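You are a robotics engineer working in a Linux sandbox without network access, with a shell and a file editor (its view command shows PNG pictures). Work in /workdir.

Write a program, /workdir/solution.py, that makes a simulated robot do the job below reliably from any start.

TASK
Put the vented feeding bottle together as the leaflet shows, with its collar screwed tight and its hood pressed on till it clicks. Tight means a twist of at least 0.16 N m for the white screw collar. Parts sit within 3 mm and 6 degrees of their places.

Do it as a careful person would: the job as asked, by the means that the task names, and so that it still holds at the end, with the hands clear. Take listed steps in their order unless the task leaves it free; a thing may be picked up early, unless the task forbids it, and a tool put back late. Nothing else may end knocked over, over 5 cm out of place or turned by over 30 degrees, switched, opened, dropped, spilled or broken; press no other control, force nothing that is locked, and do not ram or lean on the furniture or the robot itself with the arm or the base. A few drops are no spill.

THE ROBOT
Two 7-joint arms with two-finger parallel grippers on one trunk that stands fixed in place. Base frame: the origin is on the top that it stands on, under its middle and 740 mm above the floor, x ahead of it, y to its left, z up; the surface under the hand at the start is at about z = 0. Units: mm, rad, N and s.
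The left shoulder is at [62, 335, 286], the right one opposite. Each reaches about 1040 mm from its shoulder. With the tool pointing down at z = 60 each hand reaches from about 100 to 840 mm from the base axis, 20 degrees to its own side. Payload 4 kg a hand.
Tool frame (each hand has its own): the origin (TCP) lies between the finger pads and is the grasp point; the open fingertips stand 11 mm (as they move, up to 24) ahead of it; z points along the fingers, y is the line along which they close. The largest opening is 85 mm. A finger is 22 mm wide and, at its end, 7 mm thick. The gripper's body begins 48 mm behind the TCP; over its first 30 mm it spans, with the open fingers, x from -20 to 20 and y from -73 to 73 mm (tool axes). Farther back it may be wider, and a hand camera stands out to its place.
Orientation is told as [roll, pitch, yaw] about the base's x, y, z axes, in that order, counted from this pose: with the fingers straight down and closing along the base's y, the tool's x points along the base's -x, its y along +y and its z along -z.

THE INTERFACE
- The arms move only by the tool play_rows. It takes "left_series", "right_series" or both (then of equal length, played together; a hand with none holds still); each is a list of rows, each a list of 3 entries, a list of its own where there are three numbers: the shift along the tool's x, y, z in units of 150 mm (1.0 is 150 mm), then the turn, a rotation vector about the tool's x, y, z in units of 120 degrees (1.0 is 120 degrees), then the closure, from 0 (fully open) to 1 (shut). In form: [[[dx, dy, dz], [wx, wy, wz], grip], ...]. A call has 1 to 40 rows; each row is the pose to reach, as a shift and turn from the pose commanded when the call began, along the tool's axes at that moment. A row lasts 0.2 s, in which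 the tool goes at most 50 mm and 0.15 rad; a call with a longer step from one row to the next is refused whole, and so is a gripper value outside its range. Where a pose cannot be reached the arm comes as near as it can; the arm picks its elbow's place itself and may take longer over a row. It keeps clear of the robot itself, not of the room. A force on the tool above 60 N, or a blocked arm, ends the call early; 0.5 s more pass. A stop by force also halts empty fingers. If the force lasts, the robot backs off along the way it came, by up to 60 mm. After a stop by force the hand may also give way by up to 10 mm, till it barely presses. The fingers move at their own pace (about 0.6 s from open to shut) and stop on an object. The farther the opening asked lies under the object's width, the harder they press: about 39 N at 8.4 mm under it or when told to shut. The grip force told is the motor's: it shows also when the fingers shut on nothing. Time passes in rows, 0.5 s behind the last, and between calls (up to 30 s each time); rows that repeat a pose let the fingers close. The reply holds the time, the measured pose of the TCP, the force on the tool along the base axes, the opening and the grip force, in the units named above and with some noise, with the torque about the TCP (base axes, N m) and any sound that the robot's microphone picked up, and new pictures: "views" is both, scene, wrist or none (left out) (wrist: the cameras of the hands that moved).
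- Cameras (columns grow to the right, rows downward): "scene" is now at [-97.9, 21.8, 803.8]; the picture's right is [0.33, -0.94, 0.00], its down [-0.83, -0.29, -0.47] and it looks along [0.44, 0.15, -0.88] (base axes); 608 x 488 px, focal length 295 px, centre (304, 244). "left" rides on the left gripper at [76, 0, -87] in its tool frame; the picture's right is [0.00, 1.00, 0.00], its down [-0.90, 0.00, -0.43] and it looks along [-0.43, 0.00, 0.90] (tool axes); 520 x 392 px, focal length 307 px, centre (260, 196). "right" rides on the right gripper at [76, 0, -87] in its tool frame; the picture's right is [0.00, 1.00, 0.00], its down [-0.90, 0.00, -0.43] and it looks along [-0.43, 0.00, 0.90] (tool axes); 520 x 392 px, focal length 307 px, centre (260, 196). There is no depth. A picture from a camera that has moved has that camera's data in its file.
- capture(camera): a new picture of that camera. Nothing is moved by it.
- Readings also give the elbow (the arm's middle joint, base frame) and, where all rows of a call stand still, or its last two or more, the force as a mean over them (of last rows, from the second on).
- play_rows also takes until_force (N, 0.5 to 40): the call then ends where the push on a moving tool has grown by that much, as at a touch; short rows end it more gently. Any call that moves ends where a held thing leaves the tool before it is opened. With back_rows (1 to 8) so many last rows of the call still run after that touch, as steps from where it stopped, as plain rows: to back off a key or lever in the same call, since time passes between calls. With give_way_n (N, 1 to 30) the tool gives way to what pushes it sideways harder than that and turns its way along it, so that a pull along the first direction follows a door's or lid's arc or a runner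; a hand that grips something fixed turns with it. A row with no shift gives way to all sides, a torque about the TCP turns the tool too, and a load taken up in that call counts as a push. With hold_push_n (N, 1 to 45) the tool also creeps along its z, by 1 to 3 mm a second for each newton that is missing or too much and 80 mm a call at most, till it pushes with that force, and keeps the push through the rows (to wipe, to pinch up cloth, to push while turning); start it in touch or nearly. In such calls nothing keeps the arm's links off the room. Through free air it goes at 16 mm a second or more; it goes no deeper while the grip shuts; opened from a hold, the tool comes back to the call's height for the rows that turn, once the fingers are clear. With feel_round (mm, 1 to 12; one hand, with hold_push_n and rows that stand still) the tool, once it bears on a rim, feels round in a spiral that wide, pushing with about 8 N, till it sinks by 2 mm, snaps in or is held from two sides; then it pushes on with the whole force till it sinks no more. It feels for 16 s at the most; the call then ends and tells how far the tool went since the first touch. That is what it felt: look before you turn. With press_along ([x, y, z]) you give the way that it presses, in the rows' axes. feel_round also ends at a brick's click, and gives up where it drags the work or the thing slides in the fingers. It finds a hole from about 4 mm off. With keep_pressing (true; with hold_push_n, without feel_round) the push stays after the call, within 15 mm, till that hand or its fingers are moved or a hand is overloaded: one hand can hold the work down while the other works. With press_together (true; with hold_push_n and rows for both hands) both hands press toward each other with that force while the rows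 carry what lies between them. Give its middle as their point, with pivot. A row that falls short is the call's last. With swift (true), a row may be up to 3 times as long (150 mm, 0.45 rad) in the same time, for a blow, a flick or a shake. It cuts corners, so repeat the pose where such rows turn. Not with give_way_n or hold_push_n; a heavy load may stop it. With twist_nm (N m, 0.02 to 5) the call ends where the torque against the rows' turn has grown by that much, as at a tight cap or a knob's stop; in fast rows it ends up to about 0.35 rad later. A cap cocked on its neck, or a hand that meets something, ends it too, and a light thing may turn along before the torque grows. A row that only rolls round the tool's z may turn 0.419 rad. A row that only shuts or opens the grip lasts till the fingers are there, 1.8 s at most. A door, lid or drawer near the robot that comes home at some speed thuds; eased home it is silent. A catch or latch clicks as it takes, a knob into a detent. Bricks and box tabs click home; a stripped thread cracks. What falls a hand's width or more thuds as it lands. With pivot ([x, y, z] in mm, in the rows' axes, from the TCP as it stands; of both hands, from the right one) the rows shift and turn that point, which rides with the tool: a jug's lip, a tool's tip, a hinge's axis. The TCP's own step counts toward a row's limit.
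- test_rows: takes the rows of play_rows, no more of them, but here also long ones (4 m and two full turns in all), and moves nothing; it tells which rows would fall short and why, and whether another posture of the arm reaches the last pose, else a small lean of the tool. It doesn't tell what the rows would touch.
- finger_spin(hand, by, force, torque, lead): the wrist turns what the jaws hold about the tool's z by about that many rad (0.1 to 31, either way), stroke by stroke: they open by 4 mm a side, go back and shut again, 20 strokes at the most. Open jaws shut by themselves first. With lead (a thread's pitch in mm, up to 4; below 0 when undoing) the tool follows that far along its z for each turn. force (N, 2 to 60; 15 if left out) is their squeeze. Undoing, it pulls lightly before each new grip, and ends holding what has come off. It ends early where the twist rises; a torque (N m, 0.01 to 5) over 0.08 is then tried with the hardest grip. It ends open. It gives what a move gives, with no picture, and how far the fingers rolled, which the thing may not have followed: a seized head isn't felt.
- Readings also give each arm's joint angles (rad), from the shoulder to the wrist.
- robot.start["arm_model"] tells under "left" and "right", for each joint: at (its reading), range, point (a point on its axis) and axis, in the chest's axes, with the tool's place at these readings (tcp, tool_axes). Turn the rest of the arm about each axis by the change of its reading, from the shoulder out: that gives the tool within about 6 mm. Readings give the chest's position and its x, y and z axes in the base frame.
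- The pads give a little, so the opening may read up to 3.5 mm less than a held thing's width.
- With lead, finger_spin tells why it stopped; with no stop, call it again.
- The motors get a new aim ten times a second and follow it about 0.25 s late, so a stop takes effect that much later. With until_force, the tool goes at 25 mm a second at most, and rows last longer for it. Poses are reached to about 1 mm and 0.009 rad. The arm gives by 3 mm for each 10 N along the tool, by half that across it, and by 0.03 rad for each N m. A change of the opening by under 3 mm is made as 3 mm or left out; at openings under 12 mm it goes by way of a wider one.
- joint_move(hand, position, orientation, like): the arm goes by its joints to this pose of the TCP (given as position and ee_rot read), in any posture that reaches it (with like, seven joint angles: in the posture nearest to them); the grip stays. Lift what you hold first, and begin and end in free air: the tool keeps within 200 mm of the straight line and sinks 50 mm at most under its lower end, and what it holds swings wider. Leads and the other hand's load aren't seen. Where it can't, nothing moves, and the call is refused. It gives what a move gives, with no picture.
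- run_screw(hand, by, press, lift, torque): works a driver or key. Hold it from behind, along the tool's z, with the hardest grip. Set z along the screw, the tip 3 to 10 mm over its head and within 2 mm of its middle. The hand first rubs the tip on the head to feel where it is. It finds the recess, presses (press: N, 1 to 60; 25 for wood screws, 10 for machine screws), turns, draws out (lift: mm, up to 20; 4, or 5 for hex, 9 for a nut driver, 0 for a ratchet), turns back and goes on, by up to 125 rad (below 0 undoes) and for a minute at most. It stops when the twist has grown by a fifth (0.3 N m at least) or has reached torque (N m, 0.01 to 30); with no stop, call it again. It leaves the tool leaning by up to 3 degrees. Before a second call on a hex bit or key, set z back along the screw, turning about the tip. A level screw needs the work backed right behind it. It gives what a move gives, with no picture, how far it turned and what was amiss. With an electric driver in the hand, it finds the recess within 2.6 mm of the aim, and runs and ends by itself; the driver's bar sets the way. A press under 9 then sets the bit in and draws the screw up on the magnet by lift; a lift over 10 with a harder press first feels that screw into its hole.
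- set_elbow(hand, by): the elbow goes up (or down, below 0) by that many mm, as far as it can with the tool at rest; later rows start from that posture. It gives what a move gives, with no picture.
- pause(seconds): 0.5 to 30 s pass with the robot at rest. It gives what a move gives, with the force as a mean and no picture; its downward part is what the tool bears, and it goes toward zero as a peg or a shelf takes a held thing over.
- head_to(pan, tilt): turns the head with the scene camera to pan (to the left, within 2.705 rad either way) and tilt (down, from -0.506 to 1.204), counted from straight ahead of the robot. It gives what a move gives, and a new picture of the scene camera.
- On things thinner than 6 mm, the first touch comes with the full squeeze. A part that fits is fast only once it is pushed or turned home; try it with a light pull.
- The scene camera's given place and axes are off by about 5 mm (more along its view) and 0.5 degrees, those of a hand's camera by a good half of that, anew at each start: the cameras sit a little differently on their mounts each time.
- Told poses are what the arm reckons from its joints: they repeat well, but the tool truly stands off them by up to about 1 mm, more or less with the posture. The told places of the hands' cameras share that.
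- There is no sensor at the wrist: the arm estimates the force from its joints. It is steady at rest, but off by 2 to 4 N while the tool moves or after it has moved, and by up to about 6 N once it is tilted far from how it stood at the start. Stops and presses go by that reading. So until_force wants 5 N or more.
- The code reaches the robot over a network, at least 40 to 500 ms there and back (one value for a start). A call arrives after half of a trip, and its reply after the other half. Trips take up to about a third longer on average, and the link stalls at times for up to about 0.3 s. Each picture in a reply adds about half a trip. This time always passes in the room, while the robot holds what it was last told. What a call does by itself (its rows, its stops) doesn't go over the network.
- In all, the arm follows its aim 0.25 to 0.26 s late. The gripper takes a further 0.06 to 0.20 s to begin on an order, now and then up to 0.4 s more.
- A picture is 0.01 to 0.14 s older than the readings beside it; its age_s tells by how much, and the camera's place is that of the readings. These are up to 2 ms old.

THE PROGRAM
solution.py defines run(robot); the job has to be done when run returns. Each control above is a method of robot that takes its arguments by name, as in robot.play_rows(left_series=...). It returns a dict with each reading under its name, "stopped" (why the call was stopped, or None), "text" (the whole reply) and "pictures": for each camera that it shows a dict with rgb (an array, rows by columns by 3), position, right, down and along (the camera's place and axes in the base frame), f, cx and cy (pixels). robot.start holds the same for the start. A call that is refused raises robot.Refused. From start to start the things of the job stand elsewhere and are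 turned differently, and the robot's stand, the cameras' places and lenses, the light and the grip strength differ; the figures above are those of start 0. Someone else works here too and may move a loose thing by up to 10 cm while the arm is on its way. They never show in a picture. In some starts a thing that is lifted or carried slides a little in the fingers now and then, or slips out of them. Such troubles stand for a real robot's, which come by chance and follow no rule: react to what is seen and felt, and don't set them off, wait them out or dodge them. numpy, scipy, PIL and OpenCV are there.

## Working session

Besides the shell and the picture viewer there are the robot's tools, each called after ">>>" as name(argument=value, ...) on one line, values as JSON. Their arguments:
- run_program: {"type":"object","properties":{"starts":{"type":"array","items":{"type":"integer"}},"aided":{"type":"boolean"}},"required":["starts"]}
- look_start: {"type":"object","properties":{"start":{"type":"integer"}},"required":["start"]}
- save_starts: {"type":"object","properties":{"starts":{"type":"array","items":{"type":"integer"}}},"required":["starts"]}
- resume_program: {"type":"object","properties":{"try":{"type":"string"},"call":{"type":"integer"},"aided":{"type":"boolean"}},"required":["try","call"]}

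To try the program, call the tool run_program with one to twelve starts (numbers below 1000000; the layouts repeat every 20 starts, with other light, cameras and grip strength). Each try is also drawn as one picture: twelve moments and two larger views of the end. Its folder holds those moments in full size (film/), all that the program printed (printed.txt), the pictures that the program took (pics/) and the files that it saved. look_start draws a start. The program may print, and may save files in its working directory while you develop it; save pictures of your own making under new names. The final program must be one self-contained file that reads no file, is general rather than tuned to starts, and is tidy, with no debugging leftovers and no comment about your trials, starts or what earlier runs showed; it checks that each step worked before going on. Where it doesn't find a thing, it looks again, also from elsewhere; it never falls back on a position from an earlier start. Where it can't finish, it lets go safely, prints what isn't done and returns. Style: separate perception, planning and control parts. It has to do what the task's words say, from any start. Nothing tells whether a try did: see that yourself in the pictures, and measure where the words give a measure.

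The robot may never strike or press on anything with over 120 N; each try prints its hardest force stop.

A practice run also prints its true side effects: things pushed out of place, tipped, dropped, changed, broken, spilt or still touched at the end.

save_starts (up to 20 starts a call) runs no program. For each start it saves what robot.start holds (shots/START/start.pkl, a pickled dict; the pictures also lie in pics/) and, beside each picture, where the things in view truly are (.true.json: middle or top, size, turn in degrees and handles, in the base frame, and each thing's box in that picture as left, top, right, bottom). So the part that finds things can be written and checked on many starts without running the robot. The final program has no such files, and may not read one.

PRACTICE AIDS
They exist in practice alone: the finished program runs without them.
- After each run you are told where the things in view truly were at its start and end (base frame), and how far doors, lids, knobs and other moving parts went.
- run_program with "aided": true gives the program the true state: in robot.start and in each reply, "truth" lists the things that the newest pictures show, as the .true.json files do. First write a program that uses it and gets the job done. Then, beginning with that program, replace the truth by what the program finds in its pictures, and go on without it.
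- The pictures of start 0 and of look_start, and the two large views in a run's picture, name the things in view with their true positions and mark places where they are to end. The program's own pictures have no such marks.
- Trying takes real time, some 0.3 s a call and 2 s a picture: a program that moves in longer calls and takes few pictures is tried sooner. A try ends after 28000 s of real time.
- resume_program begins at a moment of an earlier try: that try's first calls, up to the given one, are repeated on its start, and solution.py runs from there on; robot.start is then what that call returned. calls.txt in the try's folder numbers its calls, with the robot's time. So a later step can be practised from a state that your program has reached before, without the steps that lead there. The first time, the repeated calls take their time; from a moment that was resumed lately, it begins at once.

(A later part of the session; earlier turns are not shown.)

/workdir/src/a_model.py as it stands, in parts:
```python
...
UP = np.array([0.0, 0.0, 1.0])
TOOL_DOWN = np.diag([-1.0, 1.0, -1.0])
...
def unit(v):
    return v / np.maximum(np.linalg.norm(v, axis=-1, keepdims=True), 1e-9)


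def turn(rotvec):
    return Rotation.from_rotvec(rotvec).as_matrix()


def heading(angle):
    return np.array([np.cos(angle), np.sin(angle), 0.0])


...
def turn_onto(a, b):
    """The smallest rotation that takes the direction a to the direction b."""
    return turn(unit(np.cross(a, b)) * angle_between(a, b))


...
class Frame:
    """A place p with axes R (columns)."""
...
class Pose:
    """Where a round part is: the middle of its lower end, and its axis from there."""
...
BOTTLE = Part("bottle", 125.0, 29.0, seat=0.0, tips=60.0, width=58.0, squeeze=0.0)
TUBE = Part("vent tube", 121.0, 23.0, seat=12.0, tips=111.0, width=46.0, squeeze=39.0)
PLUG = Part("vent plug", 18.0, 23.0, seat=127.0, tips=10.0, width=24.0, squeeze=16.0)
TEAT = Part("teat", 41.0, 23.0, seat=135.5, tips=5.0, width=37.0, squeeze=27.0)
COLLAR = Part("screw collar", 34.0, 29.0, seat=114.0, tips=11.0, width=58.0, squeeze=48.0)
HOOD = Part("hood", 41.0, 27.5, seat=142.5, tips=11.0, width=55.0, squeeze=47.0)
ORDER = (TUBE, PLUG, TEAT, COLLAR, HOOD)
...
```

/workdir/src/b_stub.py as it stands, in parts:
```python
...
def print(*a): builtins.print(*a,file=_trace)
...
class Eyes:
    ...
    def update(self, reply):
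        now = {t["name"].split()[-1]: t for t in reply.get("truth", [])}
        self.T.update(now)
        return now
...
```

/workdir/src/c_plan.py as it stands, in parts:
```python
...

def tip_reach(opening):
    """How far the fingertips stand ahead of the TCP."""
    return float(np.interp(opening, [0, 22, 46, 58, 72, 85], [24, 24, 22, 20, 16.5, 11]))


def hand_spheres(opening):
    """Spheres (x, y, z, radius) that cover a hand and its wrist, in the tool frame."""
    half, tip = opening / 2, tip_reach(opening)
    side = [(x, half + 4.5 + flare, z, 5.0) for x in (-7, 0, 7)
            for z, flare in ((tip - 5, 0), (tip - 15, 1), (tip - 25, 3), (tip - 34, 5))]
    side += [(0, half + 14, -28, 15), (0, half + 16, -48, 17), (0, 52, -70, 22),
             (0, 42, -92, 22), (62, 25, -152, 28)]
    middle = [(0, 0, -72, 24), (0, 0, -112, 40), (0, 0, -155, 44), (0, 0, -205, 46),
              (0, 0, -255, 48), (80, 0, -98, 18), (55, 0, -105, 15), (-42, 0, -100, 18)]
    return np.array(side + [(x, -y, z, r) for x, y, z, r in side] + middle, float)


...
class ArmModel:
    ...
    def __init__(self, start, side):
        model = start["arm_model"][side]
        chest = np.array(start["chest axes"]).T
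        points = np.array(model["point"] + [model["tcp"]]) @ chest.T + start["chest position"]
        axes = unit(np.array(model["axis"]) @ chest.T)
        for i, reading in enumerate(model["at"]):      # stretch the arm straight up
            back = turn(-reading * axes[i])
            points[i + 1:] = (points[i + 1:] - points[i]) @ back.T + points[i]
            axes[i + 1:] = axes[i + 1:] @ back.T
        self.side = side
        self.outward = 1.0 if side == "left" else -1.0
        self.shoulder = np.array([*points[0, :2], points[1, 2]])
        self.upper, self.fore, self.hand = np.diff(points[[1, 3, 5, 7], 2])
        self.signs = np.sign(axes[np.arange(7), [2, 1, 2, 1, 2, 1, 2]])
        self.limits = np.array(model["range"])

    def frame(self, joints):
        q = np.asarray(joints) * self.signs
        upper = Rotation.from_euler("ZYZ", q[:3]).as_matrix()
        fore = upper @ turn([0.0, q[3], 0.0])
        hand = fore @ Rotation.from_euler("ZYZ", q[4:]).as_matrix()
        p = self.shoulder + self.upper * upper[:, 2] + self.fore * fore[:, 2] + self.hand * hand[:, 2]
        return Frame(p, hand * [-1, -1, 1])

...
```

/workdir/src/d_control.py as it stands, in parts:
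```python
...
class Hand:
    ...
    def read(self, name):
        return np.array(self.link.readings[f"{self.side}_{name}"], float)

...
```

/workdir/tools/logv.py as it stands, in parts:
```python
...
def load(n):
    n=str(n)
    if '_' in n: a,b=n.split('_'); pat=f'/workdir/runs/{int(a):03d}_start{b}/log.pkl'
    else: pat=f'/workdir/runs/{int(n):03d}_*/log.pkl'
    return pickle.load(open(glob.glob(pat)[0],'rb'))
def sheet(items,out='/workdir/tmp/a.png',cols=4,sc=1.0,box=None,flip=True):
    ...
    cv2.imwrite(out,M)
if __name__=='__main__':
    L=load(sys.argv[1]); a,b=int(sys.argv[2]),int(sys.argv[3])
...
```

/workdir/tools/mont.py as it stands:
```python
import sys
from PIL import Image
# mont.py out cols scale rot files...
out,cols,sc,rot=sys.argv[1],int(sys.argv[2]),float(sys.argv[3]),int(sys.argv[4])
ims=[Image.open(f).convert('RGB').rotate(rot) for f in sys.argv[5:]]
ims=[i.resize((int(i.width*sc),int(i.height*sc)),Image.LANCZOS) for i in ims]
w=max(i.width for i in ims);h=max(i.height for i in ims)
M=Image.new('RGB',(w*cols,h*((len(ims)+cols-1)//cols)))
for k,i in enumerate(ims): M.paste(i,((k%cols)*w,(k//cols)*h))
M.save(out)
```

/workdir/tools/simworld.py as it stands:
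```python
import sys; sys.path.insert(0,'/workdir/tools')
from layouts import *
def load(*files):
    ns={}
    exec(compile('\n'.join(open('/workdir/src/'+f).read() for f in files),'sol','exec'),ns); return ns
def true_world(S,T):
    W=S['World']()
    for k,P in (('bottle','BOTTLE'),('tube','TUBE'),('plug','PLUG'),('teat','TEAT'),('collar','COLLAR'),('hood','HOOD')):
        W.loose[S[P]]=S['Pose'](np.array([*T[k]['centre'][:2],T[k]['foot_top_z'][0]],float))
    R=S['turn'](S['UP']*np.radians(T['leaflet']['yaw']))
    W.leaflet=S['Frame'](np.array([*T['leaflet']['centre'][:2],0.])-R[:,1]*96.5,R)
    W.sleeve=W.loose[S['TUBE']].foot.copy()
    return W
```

View /workdir/tmp/a.png

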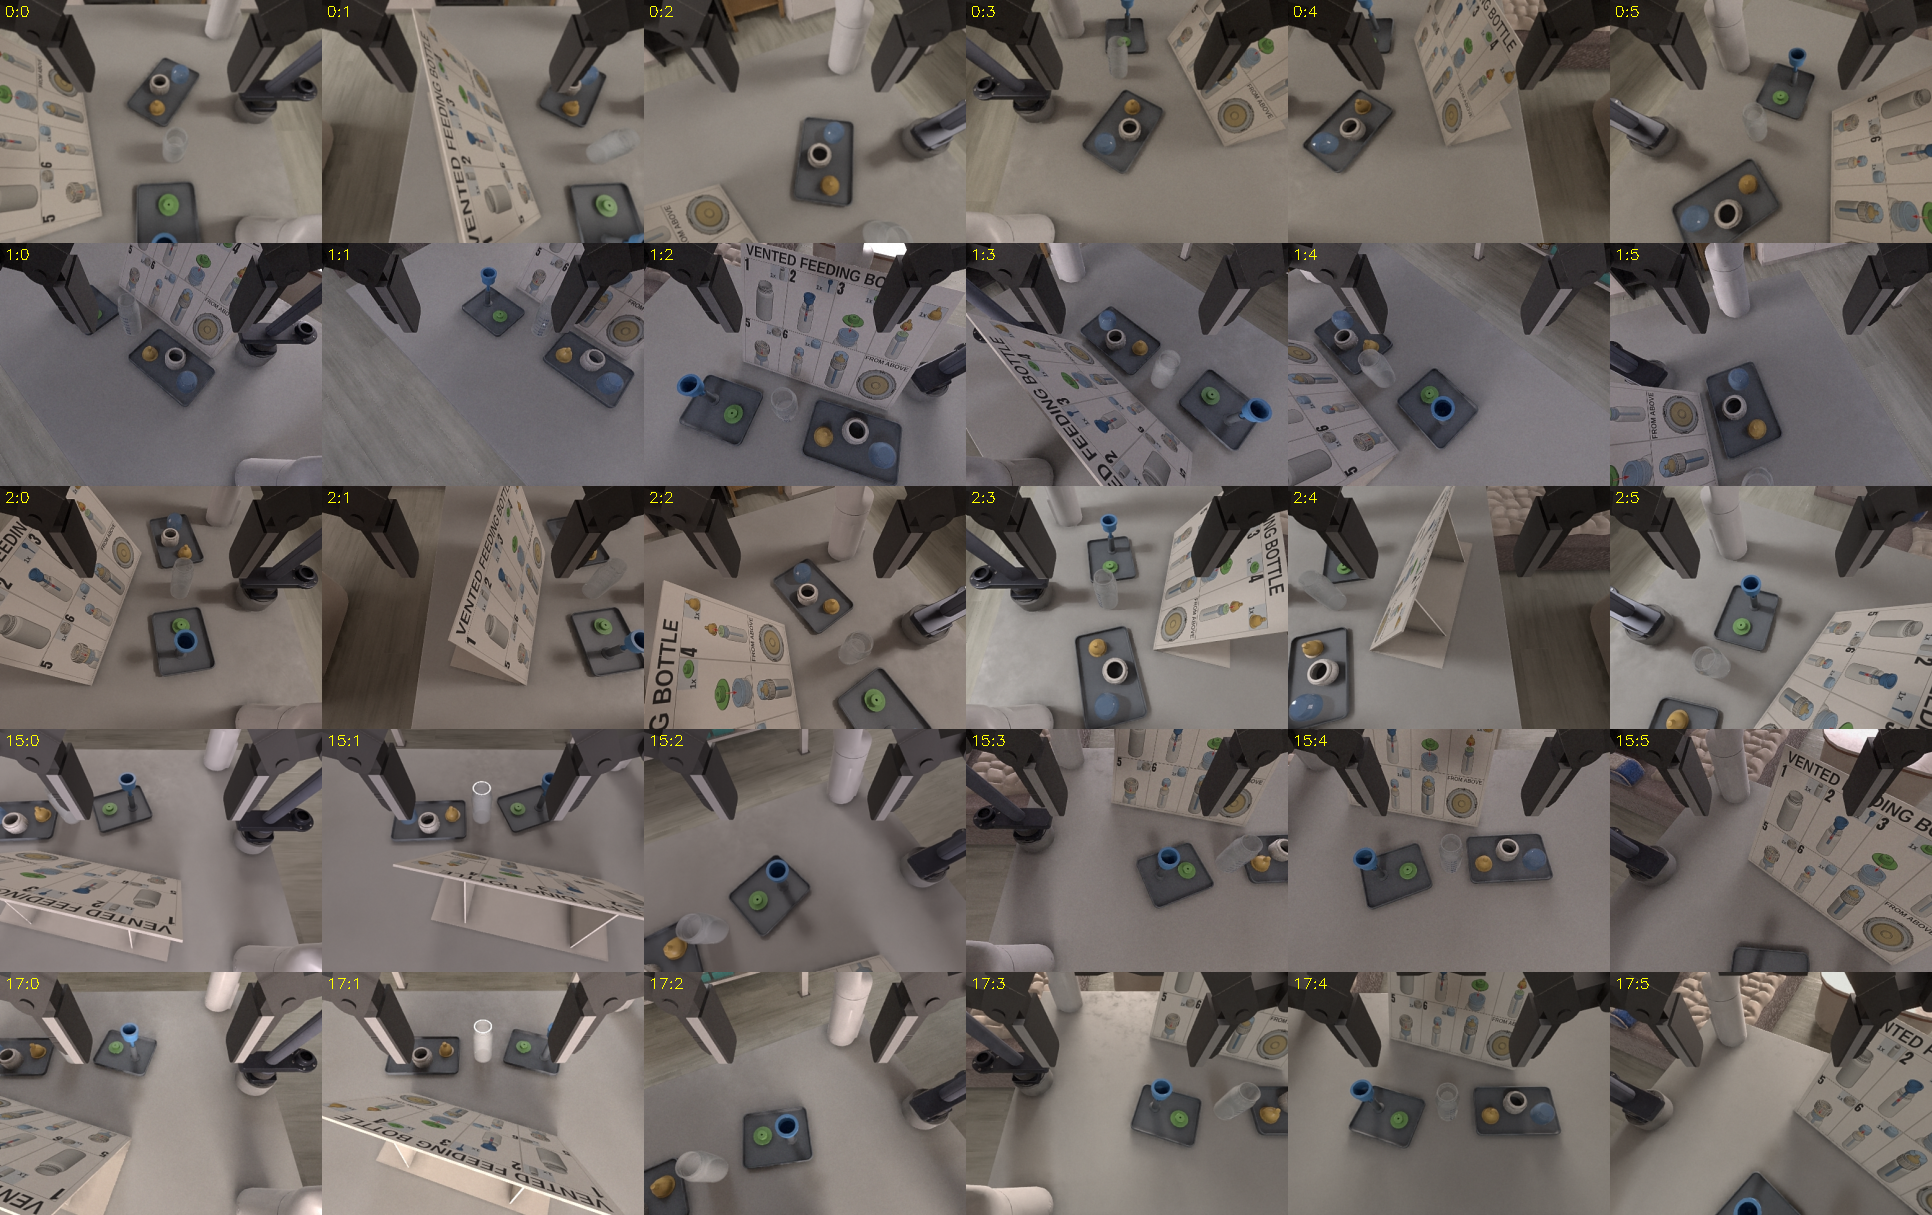

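```bash
cd /workdir; cat > src/b_see.py <<'E'


# ======================================================================================
# Perception: outlines of the known shapes are fitted to the edges in the pictures
# ======================================================================================

# Half sections (radius, height); a third entry marks a corner that shows as an edge.
SECTIONS = {
    BOTTLE: [(0, 0), (27.5, 0, 1), (29, 3), (29, 100), (23, 108), (23, 125, 1), (20, 125, 1), (20, 115), (0, 115)],
    TUBE: [(0, 0), (4.5, 0), (4.5, 80), (19, 95, 1), (19, 113), (23, 113, 1), (23, 121, 1), (17, 121, 1),
           (17, 105), (0, 105)],
    PLUG: [(0, 0), (16.5, 0), (16.5, 6), (23, 6, 1), (23, 8.5, 1), (12, 8.5, 1), (12, 18, 1), (2, 18, 1), (2, 14), (0, 14)],
    TEAT: [(0, 0), (23, 0, 1), (23, 3, 1), (18.5, 3, 1), (18.5, 10), (17, 16), (12, 23), (6, 28), (6, 38), (3, 41), (0, 41)],
    COLLAR: [(25, 0), (28, 0, 1), (28, 26, 1), (24.5, 26, 1), (24.5, 34, 1), (19.5, 34, 1), (19.5, 30, 1), (25, 24)],
    HOOD: [(0, 0), (27.5, 0, 1), (27.5, 26), (18, 41, 1), (0, 41)],
}
CLEAR = (BOTTLE, HOOD)      # these hide nothing


class Shape:
    """One part, or several on one axis (with the heights of their feet)."""
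    CELL = 0.25

    def __init__(self, *members):
        self.members = members
        self.height = max(part.height + z for part, z in members)
        self.solid = np.zeros((int(self.height / self.CELL) + 9, 130), np.uint8)
        circles, walls = [], []
        for part, z in members:
            corners = np.array([c[:2] for c in SECTIONS[part]], float) + [0, z]
            if part not in CLEAR or len(members) == 1:
                cv2.fillPoly(self.solid, [np.round(corners / self.CELL + [0, 4]).astype(np.int32)], 1)
            circles += [corner for corner, c in zip(corners, SECTIONS[part]) if len(c) > 2]
            walls += [(a, b) for a, b in zip(corners, corners[1:]) if b[1] > a[1]]
        self.solid = cv2.erode(self.solid, np.ones((3, 3), np.uint8))
        self.circles, self.walls = np.array(circles), walls

    def edges(self, pose, eye, spacing=2.0):
        """The points of its edges that show from eye, and their directions, in its own axes."""
        axes = turn_onto(UP, pose.axis) if pose.axis[2] > -0.999 else TOOL_DOWN
        eye = axes.T @ (eye - pose.foot)
        away, facing = np.hypot(*eye[:2]) + 1e-6, np.arctan2(eye[1], eye[0])
        points, tangents = [], []
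        for radius, z in self.circles:
            angles = facing + np.linspace(0, 2 * np.pi, int(2 * np.pi * radius / spacing) + 4, endpoint=False)
            c, s = np.cos(angles), np.sin(angles)
            points.append(np.c_[radius * c, radius * s, np.full(len(c), z)])
            tangents.append(np.c_[-s, c, 0 * c])
        for a, b in self.walls:
            run = unit(b - a)
            cosine = (a[0] + run[0] / run[1] * (eye[2] - a[1])) / away
            if abs(cosine) < 1:
                count = int(np.linalg.norm(b - a) / spacing) + 1
                radii, heights = (a + (b - a) * ((np.arange(count) + 0.5) / count)[:, None]).T
                for angle in facing + np.array([-1, 1]) * np.arccos(cosine):
                    points.append(np.outer(radii, heading(angle)) + np.outer(heights, UP))
                    tangents.append(np.tile(run[0] * heading(angle) + run[1] * UP, (count, 1)))
        points, tangents = np.concatenate(points), np.concatenate(tangents)
        ray = points[:, None] + unit(eye - points)[:, None] * (0.9 * np.arange(1, 42) ** 1.25)[:, None]
        rows = np.clip(ray[..., 2] / self.CELL + 4.5, 0, self.solid.shape[0] - 1).astype(int)
        columns = np.minimum(np.hypot(ray[..., 0], ray[..., 1]) / self.CELL + 0.5, self.solid.shape[1] - 1).astype(int)
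        shown = ~self.solid[rows, columns].any(axis=1)
        return points[shown] @ axes.T, tangents[shown] @ axes.T


def sample(image, pixels):
    """Bilinear values of an image at pixels (..., 2); zero outside."""
    flat = pixels.reshape(-1, 2).astype(np.float32)
    spare = -len(flat) % 256
    flat = np.concatenate([flat, np.zeros((spare, 2), np.float32)]).reshape(-1, 256, 2)
    values = cv2.remap(image, flat, None, cv2.INTER_LINEAR).reshape(flat.shape[0] * 256, -1)
    return values[:len(values) - spare].reshape(*pixels.shape[:-1], *image.shape[2:])


class View:
    """A picture, with the camera's place and the maps that the fits read."""

    def __init__(self, picture, side, frame, opening):
        self.picture = picture
        self.side, self.frame, self.opening = side, frame, opening
        self.rgb = np.asarray(picture["rgb"], np.float32)
        self.told = Frame(np.array(picture["position"], float),
                          np.array([picture[k] for k in ("right", "down", "along")], float).T)
        self.camera = self.told
        self.focal, self.centre = picture["f"], np.array([picture["cx"], picture["cy"]]) - 0.5
        self.blurred = {}

    def correct(self, mount):
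        """Shifts and turns the camera in its own axes, by mount (6 numbers)."""
        self.camera = Frame(self.told.p + self.told.R @ mount[:3], self.told.R @ turn(mount[3:]))

    def project(self, points):
        local = (points - self.camera.p) @ self.camera.R
        return self.centre + self.focal * local[..., :2] / np.maximum(local[..., 2:], 1.0)

    def edge_map(self, blur):
        """Edge strength, from 0 to 1, as a vector at twice the angle of the edge's normal."""
        if not self.blurred:
            smooth = cv2.GaussianBlur(self.rgb, (0, 0), 0.7)
            mixed = smooth @ np.float32([[0.33, 1.0, 0.5], [0.34, -1.0, 0.5], [0.33, 0.0, -1.0]])
            level = cv2.GaussianBlur(mixed[..., 0], (0, 0), 5.0) + 25
            gx, gy = (cv2.Scharr(mixed, -1, *order) / (32 * level[..., None]) for order in ((1, 0), (0, 1)))
            xx, xy, yy = (gx * gx).sum(2), (gx * gy).sum(2), (gy * gy).sum(2)
            strength = np.sqrt(xx + yy) + 1e-6
            self.blurred[0] = np.dstack([xx - yy, 2 * xy]) / (strength * (strength + 0.04))[..., None]
        if blur not in self.blurred:
            self.blurred[blur] = cv2.GaussianBlur(self.blurred[0], (0, 0), blur) * np.float32(np.hypot(1, blur / 1.5))
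        return self.blurred[blur]

    def response(self, points, tangents, blur):
        """How well the picture's edges agree with those of the model, point by point."""
        pixels = self.project(points)
        run = unit(self.project(points + 0.5 * tangents) - pixels)
        edge = sample(self.edge_map(blur), pixels)
        return edge[..., 0] * (run[..., 1] ** 2 - run[..., 0] ** 2) - 2 * edge[..., 1] * run[..., 0] * run[..., 1]
E
cat > tools/dev.py <<'E'
import sys,time; sys.path.insert(0,'/workdir/tools')
import simworld, logv
from logv import load,sheet
from layouts import layout,start
S=simworld.load('a_model.py','b_see.py','c_plan.py'); globals().update({k:v for k,v in S.items() if not k.startswith('__')})
np.set_printoptions(precision=2,suppress=True,linewidth=170)
KEY={BOTTLE:'bottle',TUBE:'tube',PLUG:'plug',TEAT:'teat',COLLAR:'collar',HOOD:'hood'}
BY={p.name:p for p in KEY}
RUNS=['19']+['20_%d'%s for s in (0,1,2,4,5,7,8,9,12,15,17,18)]
def view(e): return View(e['picture'],e['side'],None if e['p'] is None else Frame(e['p'],e['R']),e['opening'])
def true(e,part):
    t=e['T'][KEY[part]]; return Pose(np.array(t['centre'])-UP*(part.height/2+(0.5 if part.height%2 else 0)))
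def overlay(v,pts,sc=4,pad=14,size=None,gain=None):
    px=v.project(pts); c=(px.min(0)+px.max(0))/2; h=(px.max(0)-px.min(0)).max()/2+pad
    if size: sc=size/(2*h)
    M=np.array([[-sc,0,sc*(c[0]+h)],[0,-sc,sc*(c[1]+h)]]); n=size or int(2*h*sc)
    im=cv2.warpAffine(v.rgb,M,(n,n),flags=cv2.INTER_CUBIC); im=np.clip(im*(gain or 200/np.percentile(im,98)),0,255).astype(np.uint8)
    for p in px@M[:,:2].T+M[:,2]: cv2.circle(im,tuple(np.round(p*8).astype(int)),7,(255,0,0),-1,cv2.LINE_AA,3)
    return im
E
cat > tmp/o1.py <<'E'
import sys; sys.path.insert(0,'tools')
from dev import *
def fit3(shape,v,pose,free=np.eye(3)):
    for blur,st in ((3,2.),(1.2,.8),(0,.4)):
        P,T=shape.edges(pose,v.camera.p,1.5)
        r=minimize(lambda x:-v.response(P+pose.foot+x@free,T,blur).mean(),np.zeros(len(free)),method='Nelder-Mead',options=dict(initial_simplex=np.r_[np.zeros((1,len(free))),st*np.eye(len(free))],xatol=0.02,fatol=1e-4))
        pose=Pose(pose.foot+r.x@free,pose.axis)
    return pose,-r.fun
if __name__=='__main__':
  L=load('20_17'); ims=[]
  for part in ORDER:
    E=[e for e in L if e['part']==part.name and e['tag'] in('pick','held')][-3:]
    for e in (E[0],E[2]):
        v=view(e); sh=Shape((part,0)); p0=true(e,part); pose,sc=fit3(sh,v,p0)
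        print(part.name,pose.foot-p0.foot,sc)
        ims.append((part.name,overlay(v,sh.edges(pose,v.camera.p,2.5)[0]+pose.foot,size=470)))
  L=load('19')
  for e,mem in ((L[39],((BOTTLE,0),(COLLAR,120),(TEAT,141.5))),(L[40],((BOTTLE,0),(TUBE,12)))):
    v=view(e); sh=Shape(*mem); p0=true(e,BOTTLE); pose,sc=fit3(sh,v,p0); print(pose.foot-p0.foot)
    ims.append(('side',overlay(v,sh.edges(pose,v.camera.p,2.5)[0]+pose.foot,size=470,gain=1.3)))
  sheet(ims,cols=4)
E
python tmp/o1.py
```

```text
vent tube [ 2.25 -2.62 -2.47] 0.587558744898517
vent tube [ 2.42 -1.62 -2.02] 0.6311611549559173
vent plug [-0.97 -4.19 -2.82] 0.7338634486441813
vent plug [-0.93 -3.47 -4.32] 0.4912426648481153
teat [ 2.38 -2.33 -0.38] 0.6733945313241383
teat [-31.72 -28.83 -75.79] 0.5199651235250655
screw collar [ 1.38 -4.38 -3.07] 0.5912860590084192
screw collar [ 0.81 -3.54 -4.73] 0.4160813187428066
hood [ 2.37 -2.84 36.94] 0.6437640501867875
hood [ 0.89 -5.08  1.68] 0.4126318375757855
[ 2.34 -0.25 -0.05]
[1.93 0.13 0.61]
```

View /workdir/tmp/a.png

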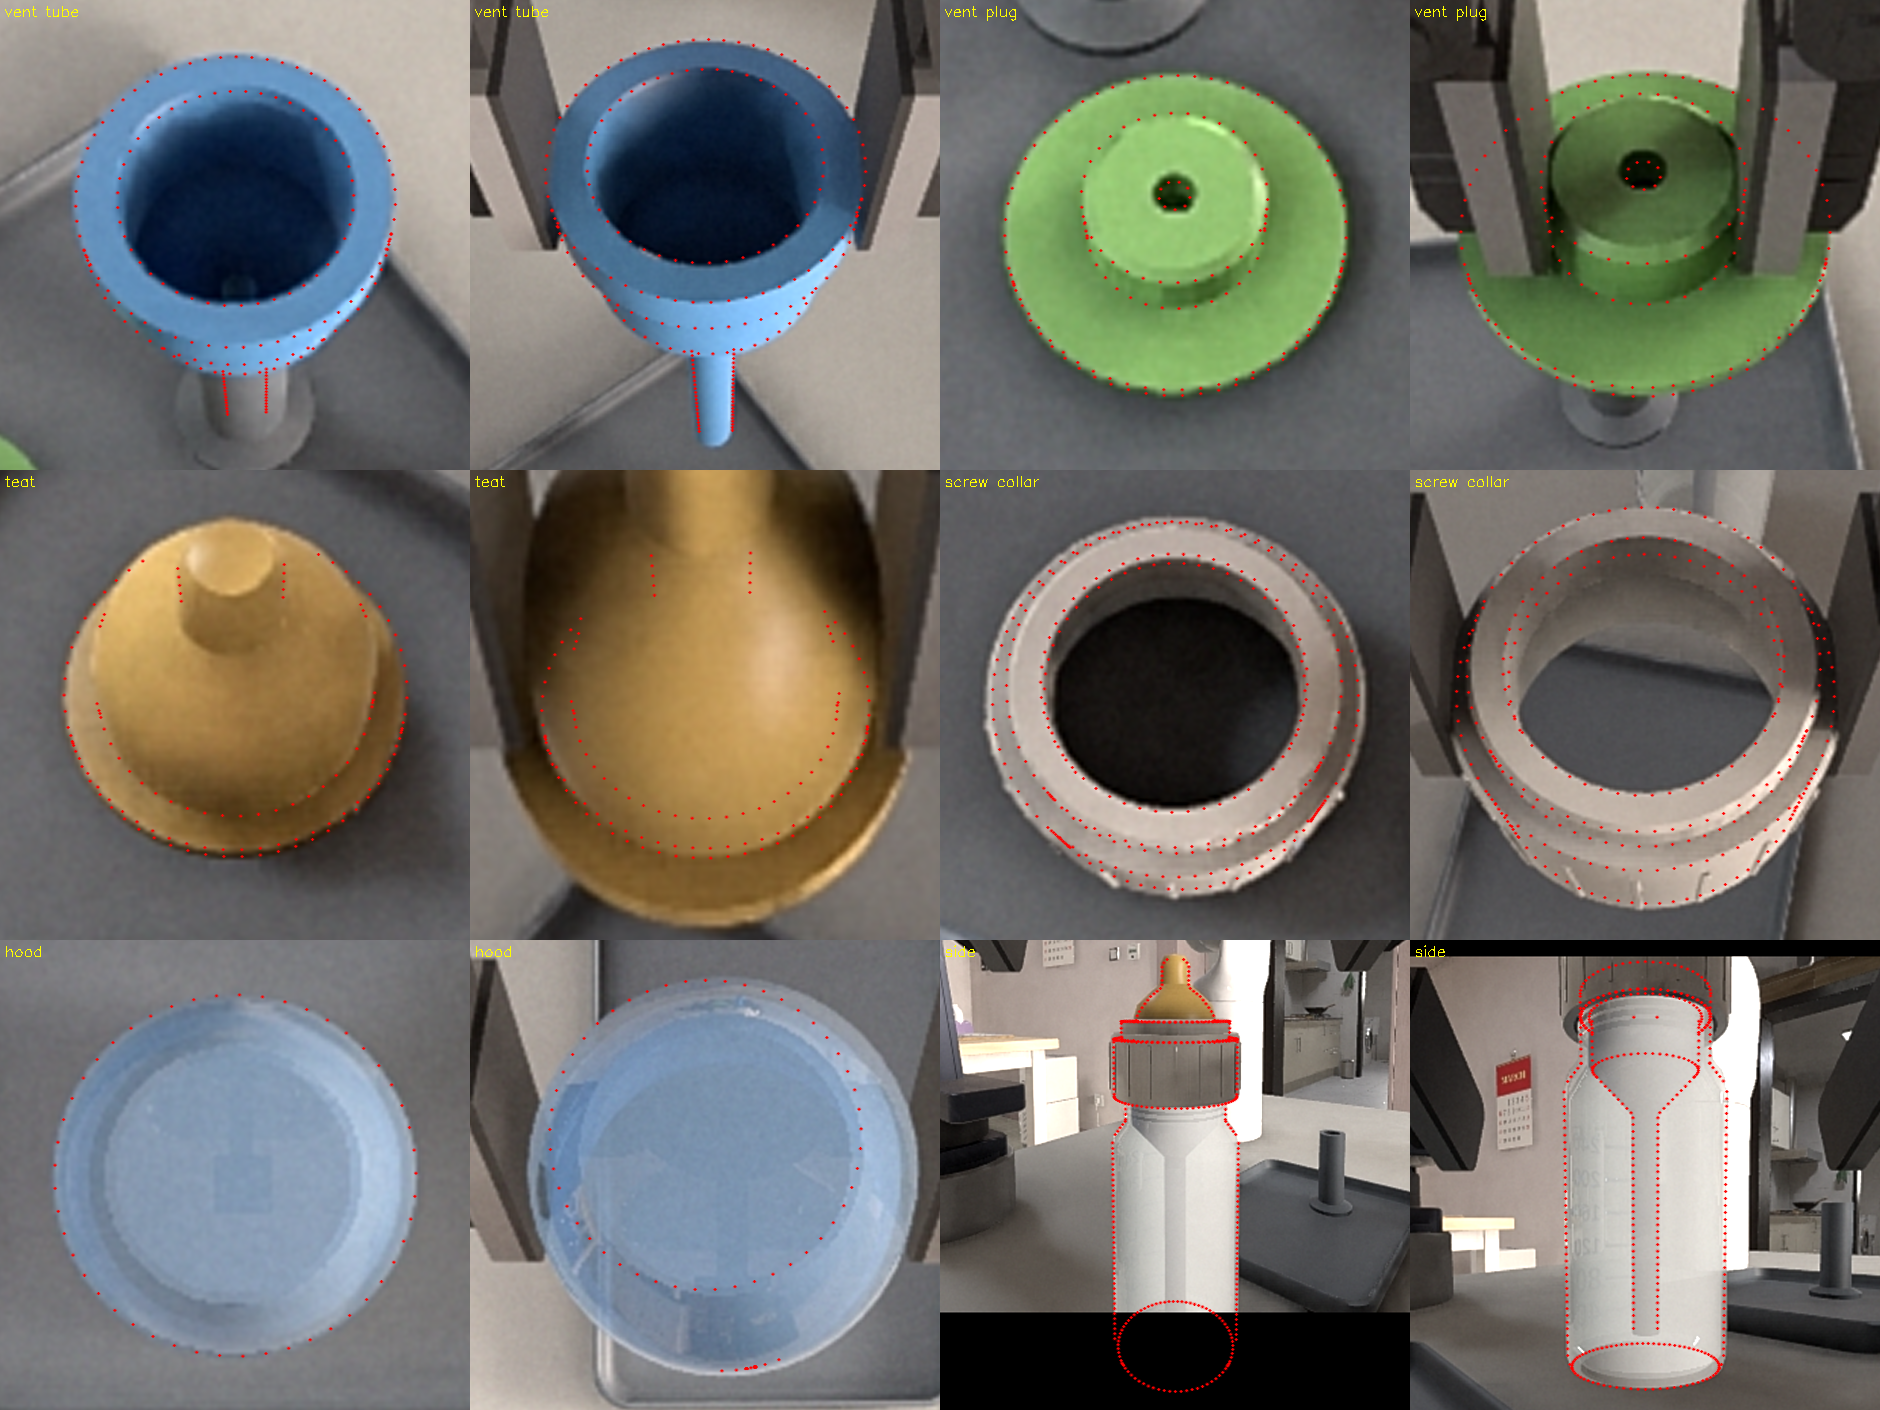

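```bash
cd /workdir; python tools/mont.py tmp/a.png 4 0.9 180 $(ls runs/005_start7/pics/*right.png | sed -n 2,9p); ls runs/005_start7/pics/*right.png
```

```text
runs/005_start7/pics/000_right.png
runs/005_start7/pics/004_right.png
runs/005_start7/pics/008_right.png
runs/005_start7/pics/011_right.png
runs/005_start7/pics/015_right.png
runs/005_start7/pics/019_right.png
runs/005_start7/pics/022_right.png
runs/005_start7/pics/026_right.png
```

View /workdir/tmp/a.png

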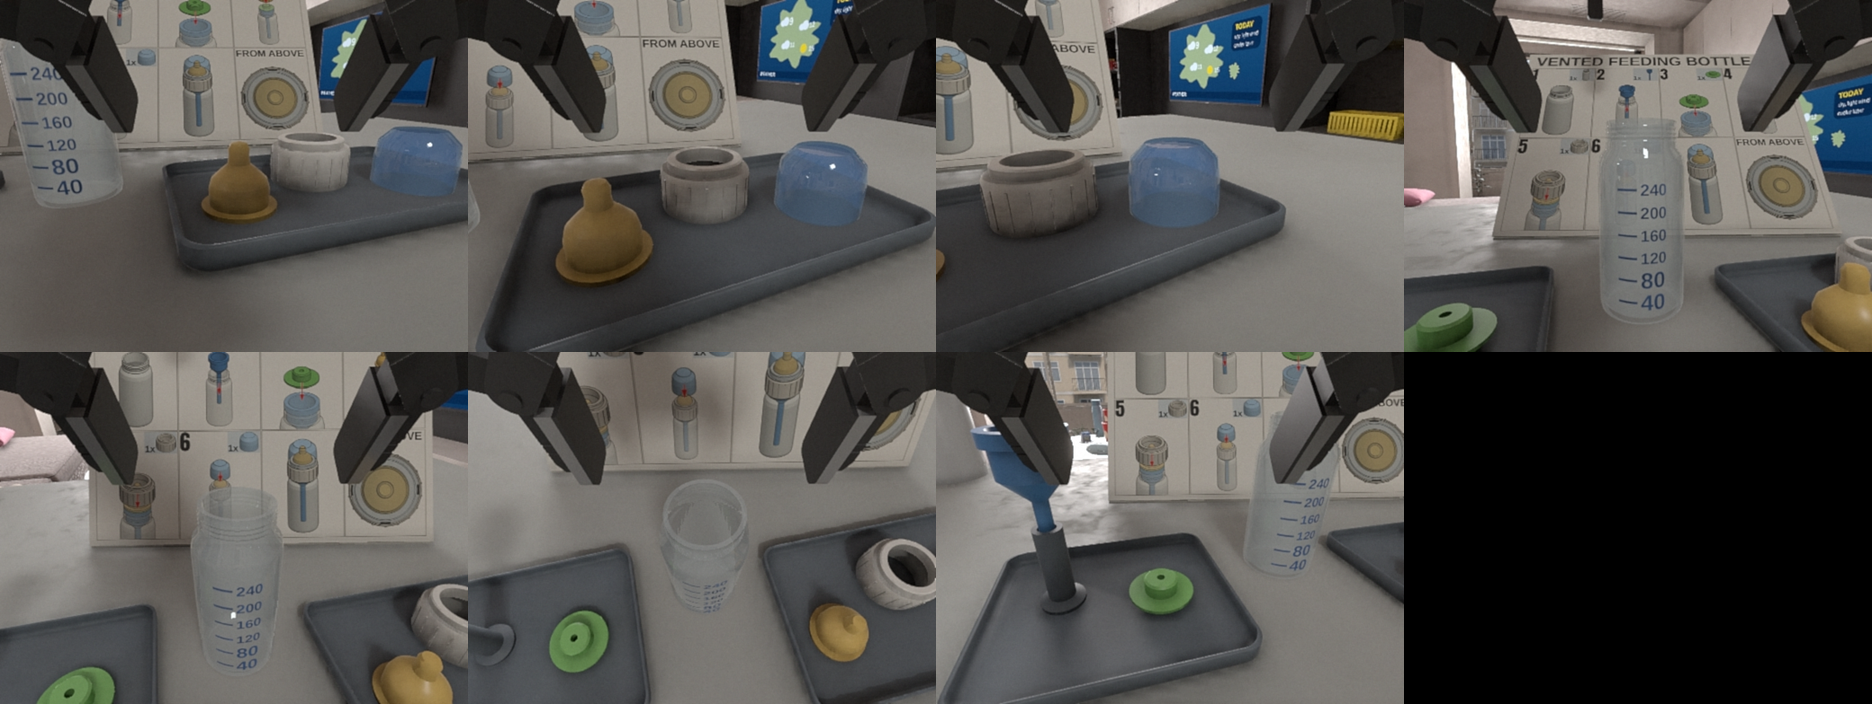

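```bash
cd /workdir; cat > src/b_see.py <<'E'


# ======================================================================================
# Perception: the outlines of the known shapes are fitted to the edges in the pictures
# ======================================================================================

# Half sections (radius, height); a third entry marks a corner that shows as an edge.
SECTIONS = {
    BOTTLE: [(0, 0), (27, 0), (29, 3), (29, 99), (23, 108), (23, 125, 1), (20, 125, 1), (20, 115), (0, 115)],
    TUBE: [(0, 0), (4.2, 0), (4.2, 80), (19, 95), (19, 113), (23, 113), (23, 121, 1), (17, 121, 1), (17, 105), (0, 105)],
    PLUG: [(0, 0), (16.5, 0), (16.5, 6), (23, 6), (23, 8.5), (12, 8.5, 1), (12, 17), (11, 18, 1), (2.5, 18, 1), (2.5, 14), (0, 14)],
    TEAT: [(0, 0), (23, 0), (23, 2.5), (18.5, 2.5, 1), (18.5, 13), (16, 20), (6, 28), (6, 37), (3.5, 41), (0, 41)],
    COLLAR: [(25, 0, 1), (28, 0), (28, 26, 1), (24.5, 26), (24.5, 34, 1), (19.3, 34, 1), (19.3, 24), (25, 24)],
    HOOD: [(0, 0), (27.5, 0), (27.5, 26), (24.5, 35), (18, 41), (0, 41)],
}
# Colours: the direction of log(red / green), log(blue / green), and how far along it they begin.
TINTS = {TUBE: ((-0.75, 0.66), 0.30), PLUG: ((-0.5, -0.87), 0.30), TEAT: ((0.33, -0.94), 0.35), HOOD: ((-0.72, 0.69), 0.15)}


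def tip_reach(opening):
    """How far the fingertips stand ahead of the TCP."""
    return float(np.interp(opening, [0, 22, 46, 58, 72, 85], [24, 24, 22, 20, 16.5, 11]))


def axes_of(pose):
    return turn_onto(UP, pose.axis) if pose.axis[2] > -0.999 else TOOL_DOWN


class Shape:
    """The solid that a half section sweeps."""
    CELL = 0.25

    def __init__(self, section):
        self.corners = np.array([corner[:2] for corner in section], float)
        self.sharp = [len(corner) > 2 for corner in section]
        self.runs = unit(np.roll(self.corners, -1, axis=0) - self.corners)
        solid = np.zeros((int(self.corners[:, 1].max() / self.CELL) + 9, 130), np.uint8)
        cv2.fillPoly(solid, [np.round(self.corners / self.CELL + [0, 4]).astype(np.int32)], 1)
        self.solid = cv2.erode(solid, np.ones((3, 3), np.uint8)).astype(bool)

    def pierced(self, starts, directions, steps):
        """Which of those rays, in the shape's own axes, go through it."""
        ray = starts[:, None] + directions[:, None] * steps[..., None]
        rows = np.clip(ray[..., 2] / self.CELL + 4.5, 0, self.solid.shape[0] - 1).astype(int)
        columns = np.minimum(np.hypot(ray[..., 0], ray[..., 1]) / self.CELL + 0.5, self.solid.shape[1] - 1)
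        return self.solid[rows, columns.astype(int)].any(axis=1)

    def hides(self, pose, points, eye):
        axes, height = axes_of(pose), self.corners[:, 1].max()
        starts, directions = (points - pose.foot) @ axes, unit(eye - points) @ axes
        nearest = np.einsum("ij,ij->i", UP * height / 2 - starts, directions)
        steps = np.maximum(nearest[:, None] + np.arange(-1, 1, 1.5 / (height / 2 + 25)) * (height / 2 + 25), 1.0)
        return self.pierced(starts, directions, steps)

    def candidates(self, eye, spacing):
        """Points and directions of its corners and of the lines where it curves out of sight."""
        away, facing = np.hypot(*eye[:2]) + 1e-6, np.arctan2(eye[1], eye[0])
        points, tangents = [], []
        for k, (radius, z) in enumerate(self.corners):
            before, run = self.runs[k - 1], self.runs[k]
            if radius == 0:
                continue
            angles = np.linspace(0, 2 * np.pi, int(2 * np.pi * radius / spacing) + 4, endpoint=False)
            seen = [r[1] * (away * np.cos(angles) - radius) - r[0] * (eye[2] - z) > 0 for r in (before, run)]
            convex = before[0] * run[1] > before[1] * run[0]
            angles = facing + angles[seen[0] | seen[1] if self.sharp[k] else (seen[0] != seen[1]) & convex]
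            c, s = np.cos(angles), np.sin(angles)
            points.append(np.c_[radius * c, radius * s, np.full(len(c), z)])
            tangents.append(np.c_[-s, c, 0 * c])
            cosine = (radius + run[0] / run[1] * (eye[2] - z)) / away if run[1] > 0 else 1.0
            if abs(cosine) < 1:
                length = np.linalg.norm(self.corners[(k + 1) % len(self.corners)] - self.corners[k])
                count = int(length / spacing) + 1
                radii, heights = (self.corners[k] + np.outer((np.arange(count) + 0.5) / count * length, run)).T
                for angle in facing + np.array([-1, 1]) * np.arccos(cosine):
                    points.append(np.outer(radii, heading(angle)) + np.outer(heights, UP))
                    tangents.append(np.tile(run[0] * heading(angle) + run[1] * UP, (count, 1)))
        return np.concatenate(points), np.concatenate(tangents)

    def edges(self, pose, eye, spacing):
        """Its edges as seen from eye: points, directions, and which side of each is empty (or 0)."""
        axes = axes_of(pose)
        eye = axes.T @ (eye - pose.foot)
        points, tangents = self.candidates(eye, spacing)
        shown = ~self.pierced(points, unit(eye - points), 0.9 * np.arange(1, 42) ** 1.25)
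        points, tangents = points[shown], tangents[shown]
        rays = unit(points - eye)
        aside = unit(np.cross(rays, tangents))
        steps = np.sinh(np.linspace(-3, 3, 71)) * 9
        full = [self.pierced(points + sign * 1.2 * aside, rays, steps) for sign in (-1, 1)]
        return pose.foot + points @ axes.T, tangents @ axes.T, full[0].astype(float) - full[1]


SHAPES = {part: Shape(section) for part, section in SECTIONS.items()}


def sample(image, pixels):
    """Bilinear values of an image at pixels (..., 2); zero outside."""
    flat = pixels.reshape(-1, 2).astype(np.float32)
    spare = -len(flat) % 512
    flat = np.concatenate([flat, np.zeros((spare, 2), np.float32)]).reshape(-1, 512, 2)
    values = cv2.remap(image, flat, None, cv2.INTER_LINEAR).reshape(flat.shape[0] * 512, -1)
    return values[:len(values) - spare].reshape(*pixels.shape[:-1], *image.shape[2:])


def box_hides(low, high, points, eye):
    """Which points a box with those corners hides from eye (all in the box's axes)."""
    span = points - eye
    span = np.where(np.abs(span) < 1e-9, 1e-9, span)
    a, b = (low - eye) / span, (high - eye) / span
    enter, leave = np.minimum(a, b).max(axis=-1), np.maximum(a, b).min(axis=-1)
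    return (enter < leave) & (enter < 1) & (leave > 0)


class View:
    """A picture, with the camera's place and the maps that the fits read."""

    def __init__(self, picture, side, frame, opening):
        self.picture = picture
        self.side, self.frame, self.opening = side, frame, opening
        self.rgb = np.asarray(picture["rgb"], np.float32)
        self.told = Frame(np.array(picture["position"], float),
                          Rotation.from_matrix(np.array([picture[k] for k in ("right", "down", "along")]).T).as_matrix())
        self.camera = self.told
        self.focal, self.centre = picture["f"], np.array([picture["cx"], picture["cy"]]) - 0.5
        self.maps = {}

    def correct(self, mount):
        """Shifts and turns the camera in its own axes, by mount (6 numbers)."""
        self.camera = Frame(self.told.p + self.told.R @ mount[:3], self.told.R @ turn(mount[3:]))

    def project(self, points):
        local = (points - self.camera.p) @ self.camera.R
        return self.centre + self.focal * local[..., :2] / np.maximum(local[..., 2:], 1.0)

    def shows(self, points):
        """Which points lie in the picture and are not behind the camera's own hand."""
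        pixels = self.project(points)
        shown = ((pixels > 3) & (pixels < np.array(self.rgb.shape[1::-1]) - 4)).all(axis=-1)
        if self.frame is not None:
            local, eye = ((p - self.frame.p) @ self.frame.R for p in (points, self.camera.p))
            half, tip = self.opening / 2, tip_reach(self.opening)
            boxes = (((-12, half, tip - 40), (12, half + 10, tip + 1)), ((-14, half + 5, -50), (14, half + 20, tip - 18)),
                     ((-18, half + 5, -90), (18, 78, tip - 38)), ((-20, 0, -90), (20, 78, -48)))
            for low, high in boxes:
                for mirror in ([1, 1, 1], [1, -1, 1]):
                    shown &= ~box_hides(np.array(low), np.array(high), local * mirror, eye * mirror)
        return shown

    def edge_map(self, blur):
        """Edge strength, from 0 to 1, as a vector at twice the angle of the edge's normal."""
        if ("edges", 0) not in self.maps:
            smooth = cv2.GaussianBlur(self.rgb, (0, 0), 0.7)
            mixed = smooth @ np.float32([[0.33, 1.0, 0.5], [0.34, -1.0, 0.5], [0.33, 0.0, -1.0]])
            level = cv2.GaussianBlur(mixed[..., 0], (0, 0), 5.0) + 25
            gx, gy = (cv2.Scharr(mixed, -1, *order) / (32 * level[..., None]) for order in ((1, 0), (0, 1)))
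            xx, xy, yy = (gx * gx).sum(2), (gx * gy).sum(2), (gy * gy).sum(2)
            strength = np.sqrt(xx + yy) + 1e-6
            self.maps["edges", 0] = np.dstack([xx - yy, 2 * xy]) / (strength * (strength + 0.04))[..., None]
        if ("edges", blur) not in self.maps:
            gain = np.float32(np.hypot(1, blur / 1.5))
            self.maps["edges", blur] = gain * cv2.GaussianBlur(self.maps["edges", 0], (0, 0), blur)
        return self.maps["edges", blur]

    def hues(self):
        """Log ratios of red and of blue to green, counted from the picture's grey."""
        if "hues" not in self.maps:
            logs = np.log(cv2.GaussianBlur(self.rgb, (0, 0), 0.7) + 6)
            hues = logs[..., [0, 2]] - logs[..., 1:2]
            self.maps["hues"] = hues - np.median(hues[::4, ::4], axis=(0, 1))
        return self.maps["hues"]

    def tint_map(self, part, blur):
        """From 0 to 1: how much each pixel has the part's colour."""
        if (part, 0) not in self.maps:
            (a, b), least = TINTS[part]
            along, across = (self.hues() @ np.float32(v) for v in ((a, b), (-b, a)))
            self.maps[part, 0] = np.clip((along - 1.2 * np.abs(across)) / (1.4 * least) - 0.2, 0, 1)
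        if (part, blur) not in self.maps:
            self.maps[part, blur] = cv2.GaussianBlur(self.maps[part, 0], (0, 0), blur)
        return self.maps[part, blur]

    def response(self, part, points, tangents, empty, blur):
        """How well the picture agrees with a part's edges, point by point."""
        pixels = self.project(points)
        run = unit(self.project(points + 0.5 * tangents) - pixels)
        edge = sample(self.edge_map(blur), pixels)
        agreement = edge[..., 0] * (run[..., 1] ** 2 - run[..., 0] ** 2) - 2 * edge[..., 1] * run[..., 0] * run[..., 1]
        if part in TINTS and blur:
            tint, out = self.tint_map(part, blur), run[..., ::-1] * [-1, 1] * (0.7 + blur)
            agreement = agreement + empty * (sample(tint, pixels - out) - sample(tint, pixels + out))
        return agreement


class Outline:
    """The edges of a part that one view shows."""

    def __init__(self, view, part, pose, others=(), spacing=1.5, squash=1.0):
        points, tangents, empty = SHAPES[part].edges(pose, view.camera.p, spacing)
        if squash != 1.0:
            jaws = view.frame.R[:, 1]
            narrow = np.eye(3) - (1 - squash) * np.outer(jaws, jaws)
            points, tangents = pose.foot + (points - pose.foot) @ narrow, tangents @ narrow
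        shown = view.shows(points)
        for other, at in others:
            shown &= ~SHAPES[other].hides(at, points, view.camera.p)
        self.view, self.part, self.share = view, part, shown.mean()
        self.points, self.tangents, self.empty = points[shown], tangents[shown], empty[shown]

    def total(self, shifts, blur):
        """The summed response for each of those shifts (n, 3) of the part."""
        if not len(self.points):
            return np.zeros(len(shifts))
        return self.view.response(self.part, self.points + shifts[:, None], self.tangents, self.empty, blur).sum(axis=1)
E
python - <<'E'
s=open('/workdir/src/c_plan.py').read()
i=s.index('def tip_reach'); j=s.index('def hand_spheres'); s=s[:i]+s[j:]
open('/workdir/src/c_plan.py','w').write(s)
E
cat > tmp/h1.py <<'E'
import sys; sys.path.insert(0,'tools')
from dev import *
# hue statistics of the parts
for part in (TUBE,PLUG,TEAT,HOOD,COLLAR):
    H=[]
    for r in RUNS:
        for e in load(r):
            if e['part']==part.name and e['tag'] in('pick','held','seated') and KEY[part] in e['now']:
                v=view(e); p=true(e,part); a=np.linspace(0,6.28,24)
                r_,z={TUBE:(20,121),PLUG:(18,8.5),TEAT:(12,22),HOOD:(12,41),COLLAR:(22,34)}[part]
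                P=p.foot+np.c_[r_*np.cos(a),r_*np.sin(a),0*a+z]; P=P[v.shows(P)]
                if len(P)>8: H.append(np.r_[np.median(sample(v.hues(),v.project(P)),axis=0),np.median(sample(v.tint_map(part,0),v.project(P))) if part in TINTS else 0])
    H=np.array(H); m=np.hypot(H[:,0],H[:,1]); an=np.degrees(np.arctan2(H[:,1],H[:,0]))%360
    print(part.name,len(H),'mag',np.percentile(m,[0,5,50,95,100]),'ang',np.percentile(an,[0,5,50,95,100]),'tint',np.percentile(H[:,2],[0,5,50]))
print({p.name:np.degrees(np.arctan2(t[0][1],t[0][0]))%360 for p,t in TINTS.items()})
E
python tmp/h1.py
```

```text
vent tube 64 mag [0.33 0.41 0.5  0.54 0.57] ang [135.02 138.92 142.04 143.79 145.05] tint [0.52 0.76 0.91]
vent plug 73 mag [0.42 0.54 0.58 0.62 0.68] ang [233.82 234.44 235.95 240.47 246.24] tint [0.69 0.93 1.  ]
teat 63 mag [0.27 0.44 0.49 0.53 0.54] ang [288.35 288.99 290.43 292.53 295.82] tint [0.26 0.66 0.76]
hood 65 mag [0.17 0.25 0.3  0.37 0.4 ] ang [129.77 131.25 133.29 137.94 142.95] tint [0.58 0.89 1.  ]
screw collar 69 mag [0.   0.01 0.02 0.07 0.09] ang [  2.2   67.99 330.11 352.35 359.57] tint [0. 0. 0.]
{'vent tube': np.float64(138.65222278030635), 'vent plug': np.float64(240.11347305957594), 'teat': np.float64(289.3443292721212), 'hood': np.float64(136.21887523513132)}
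```

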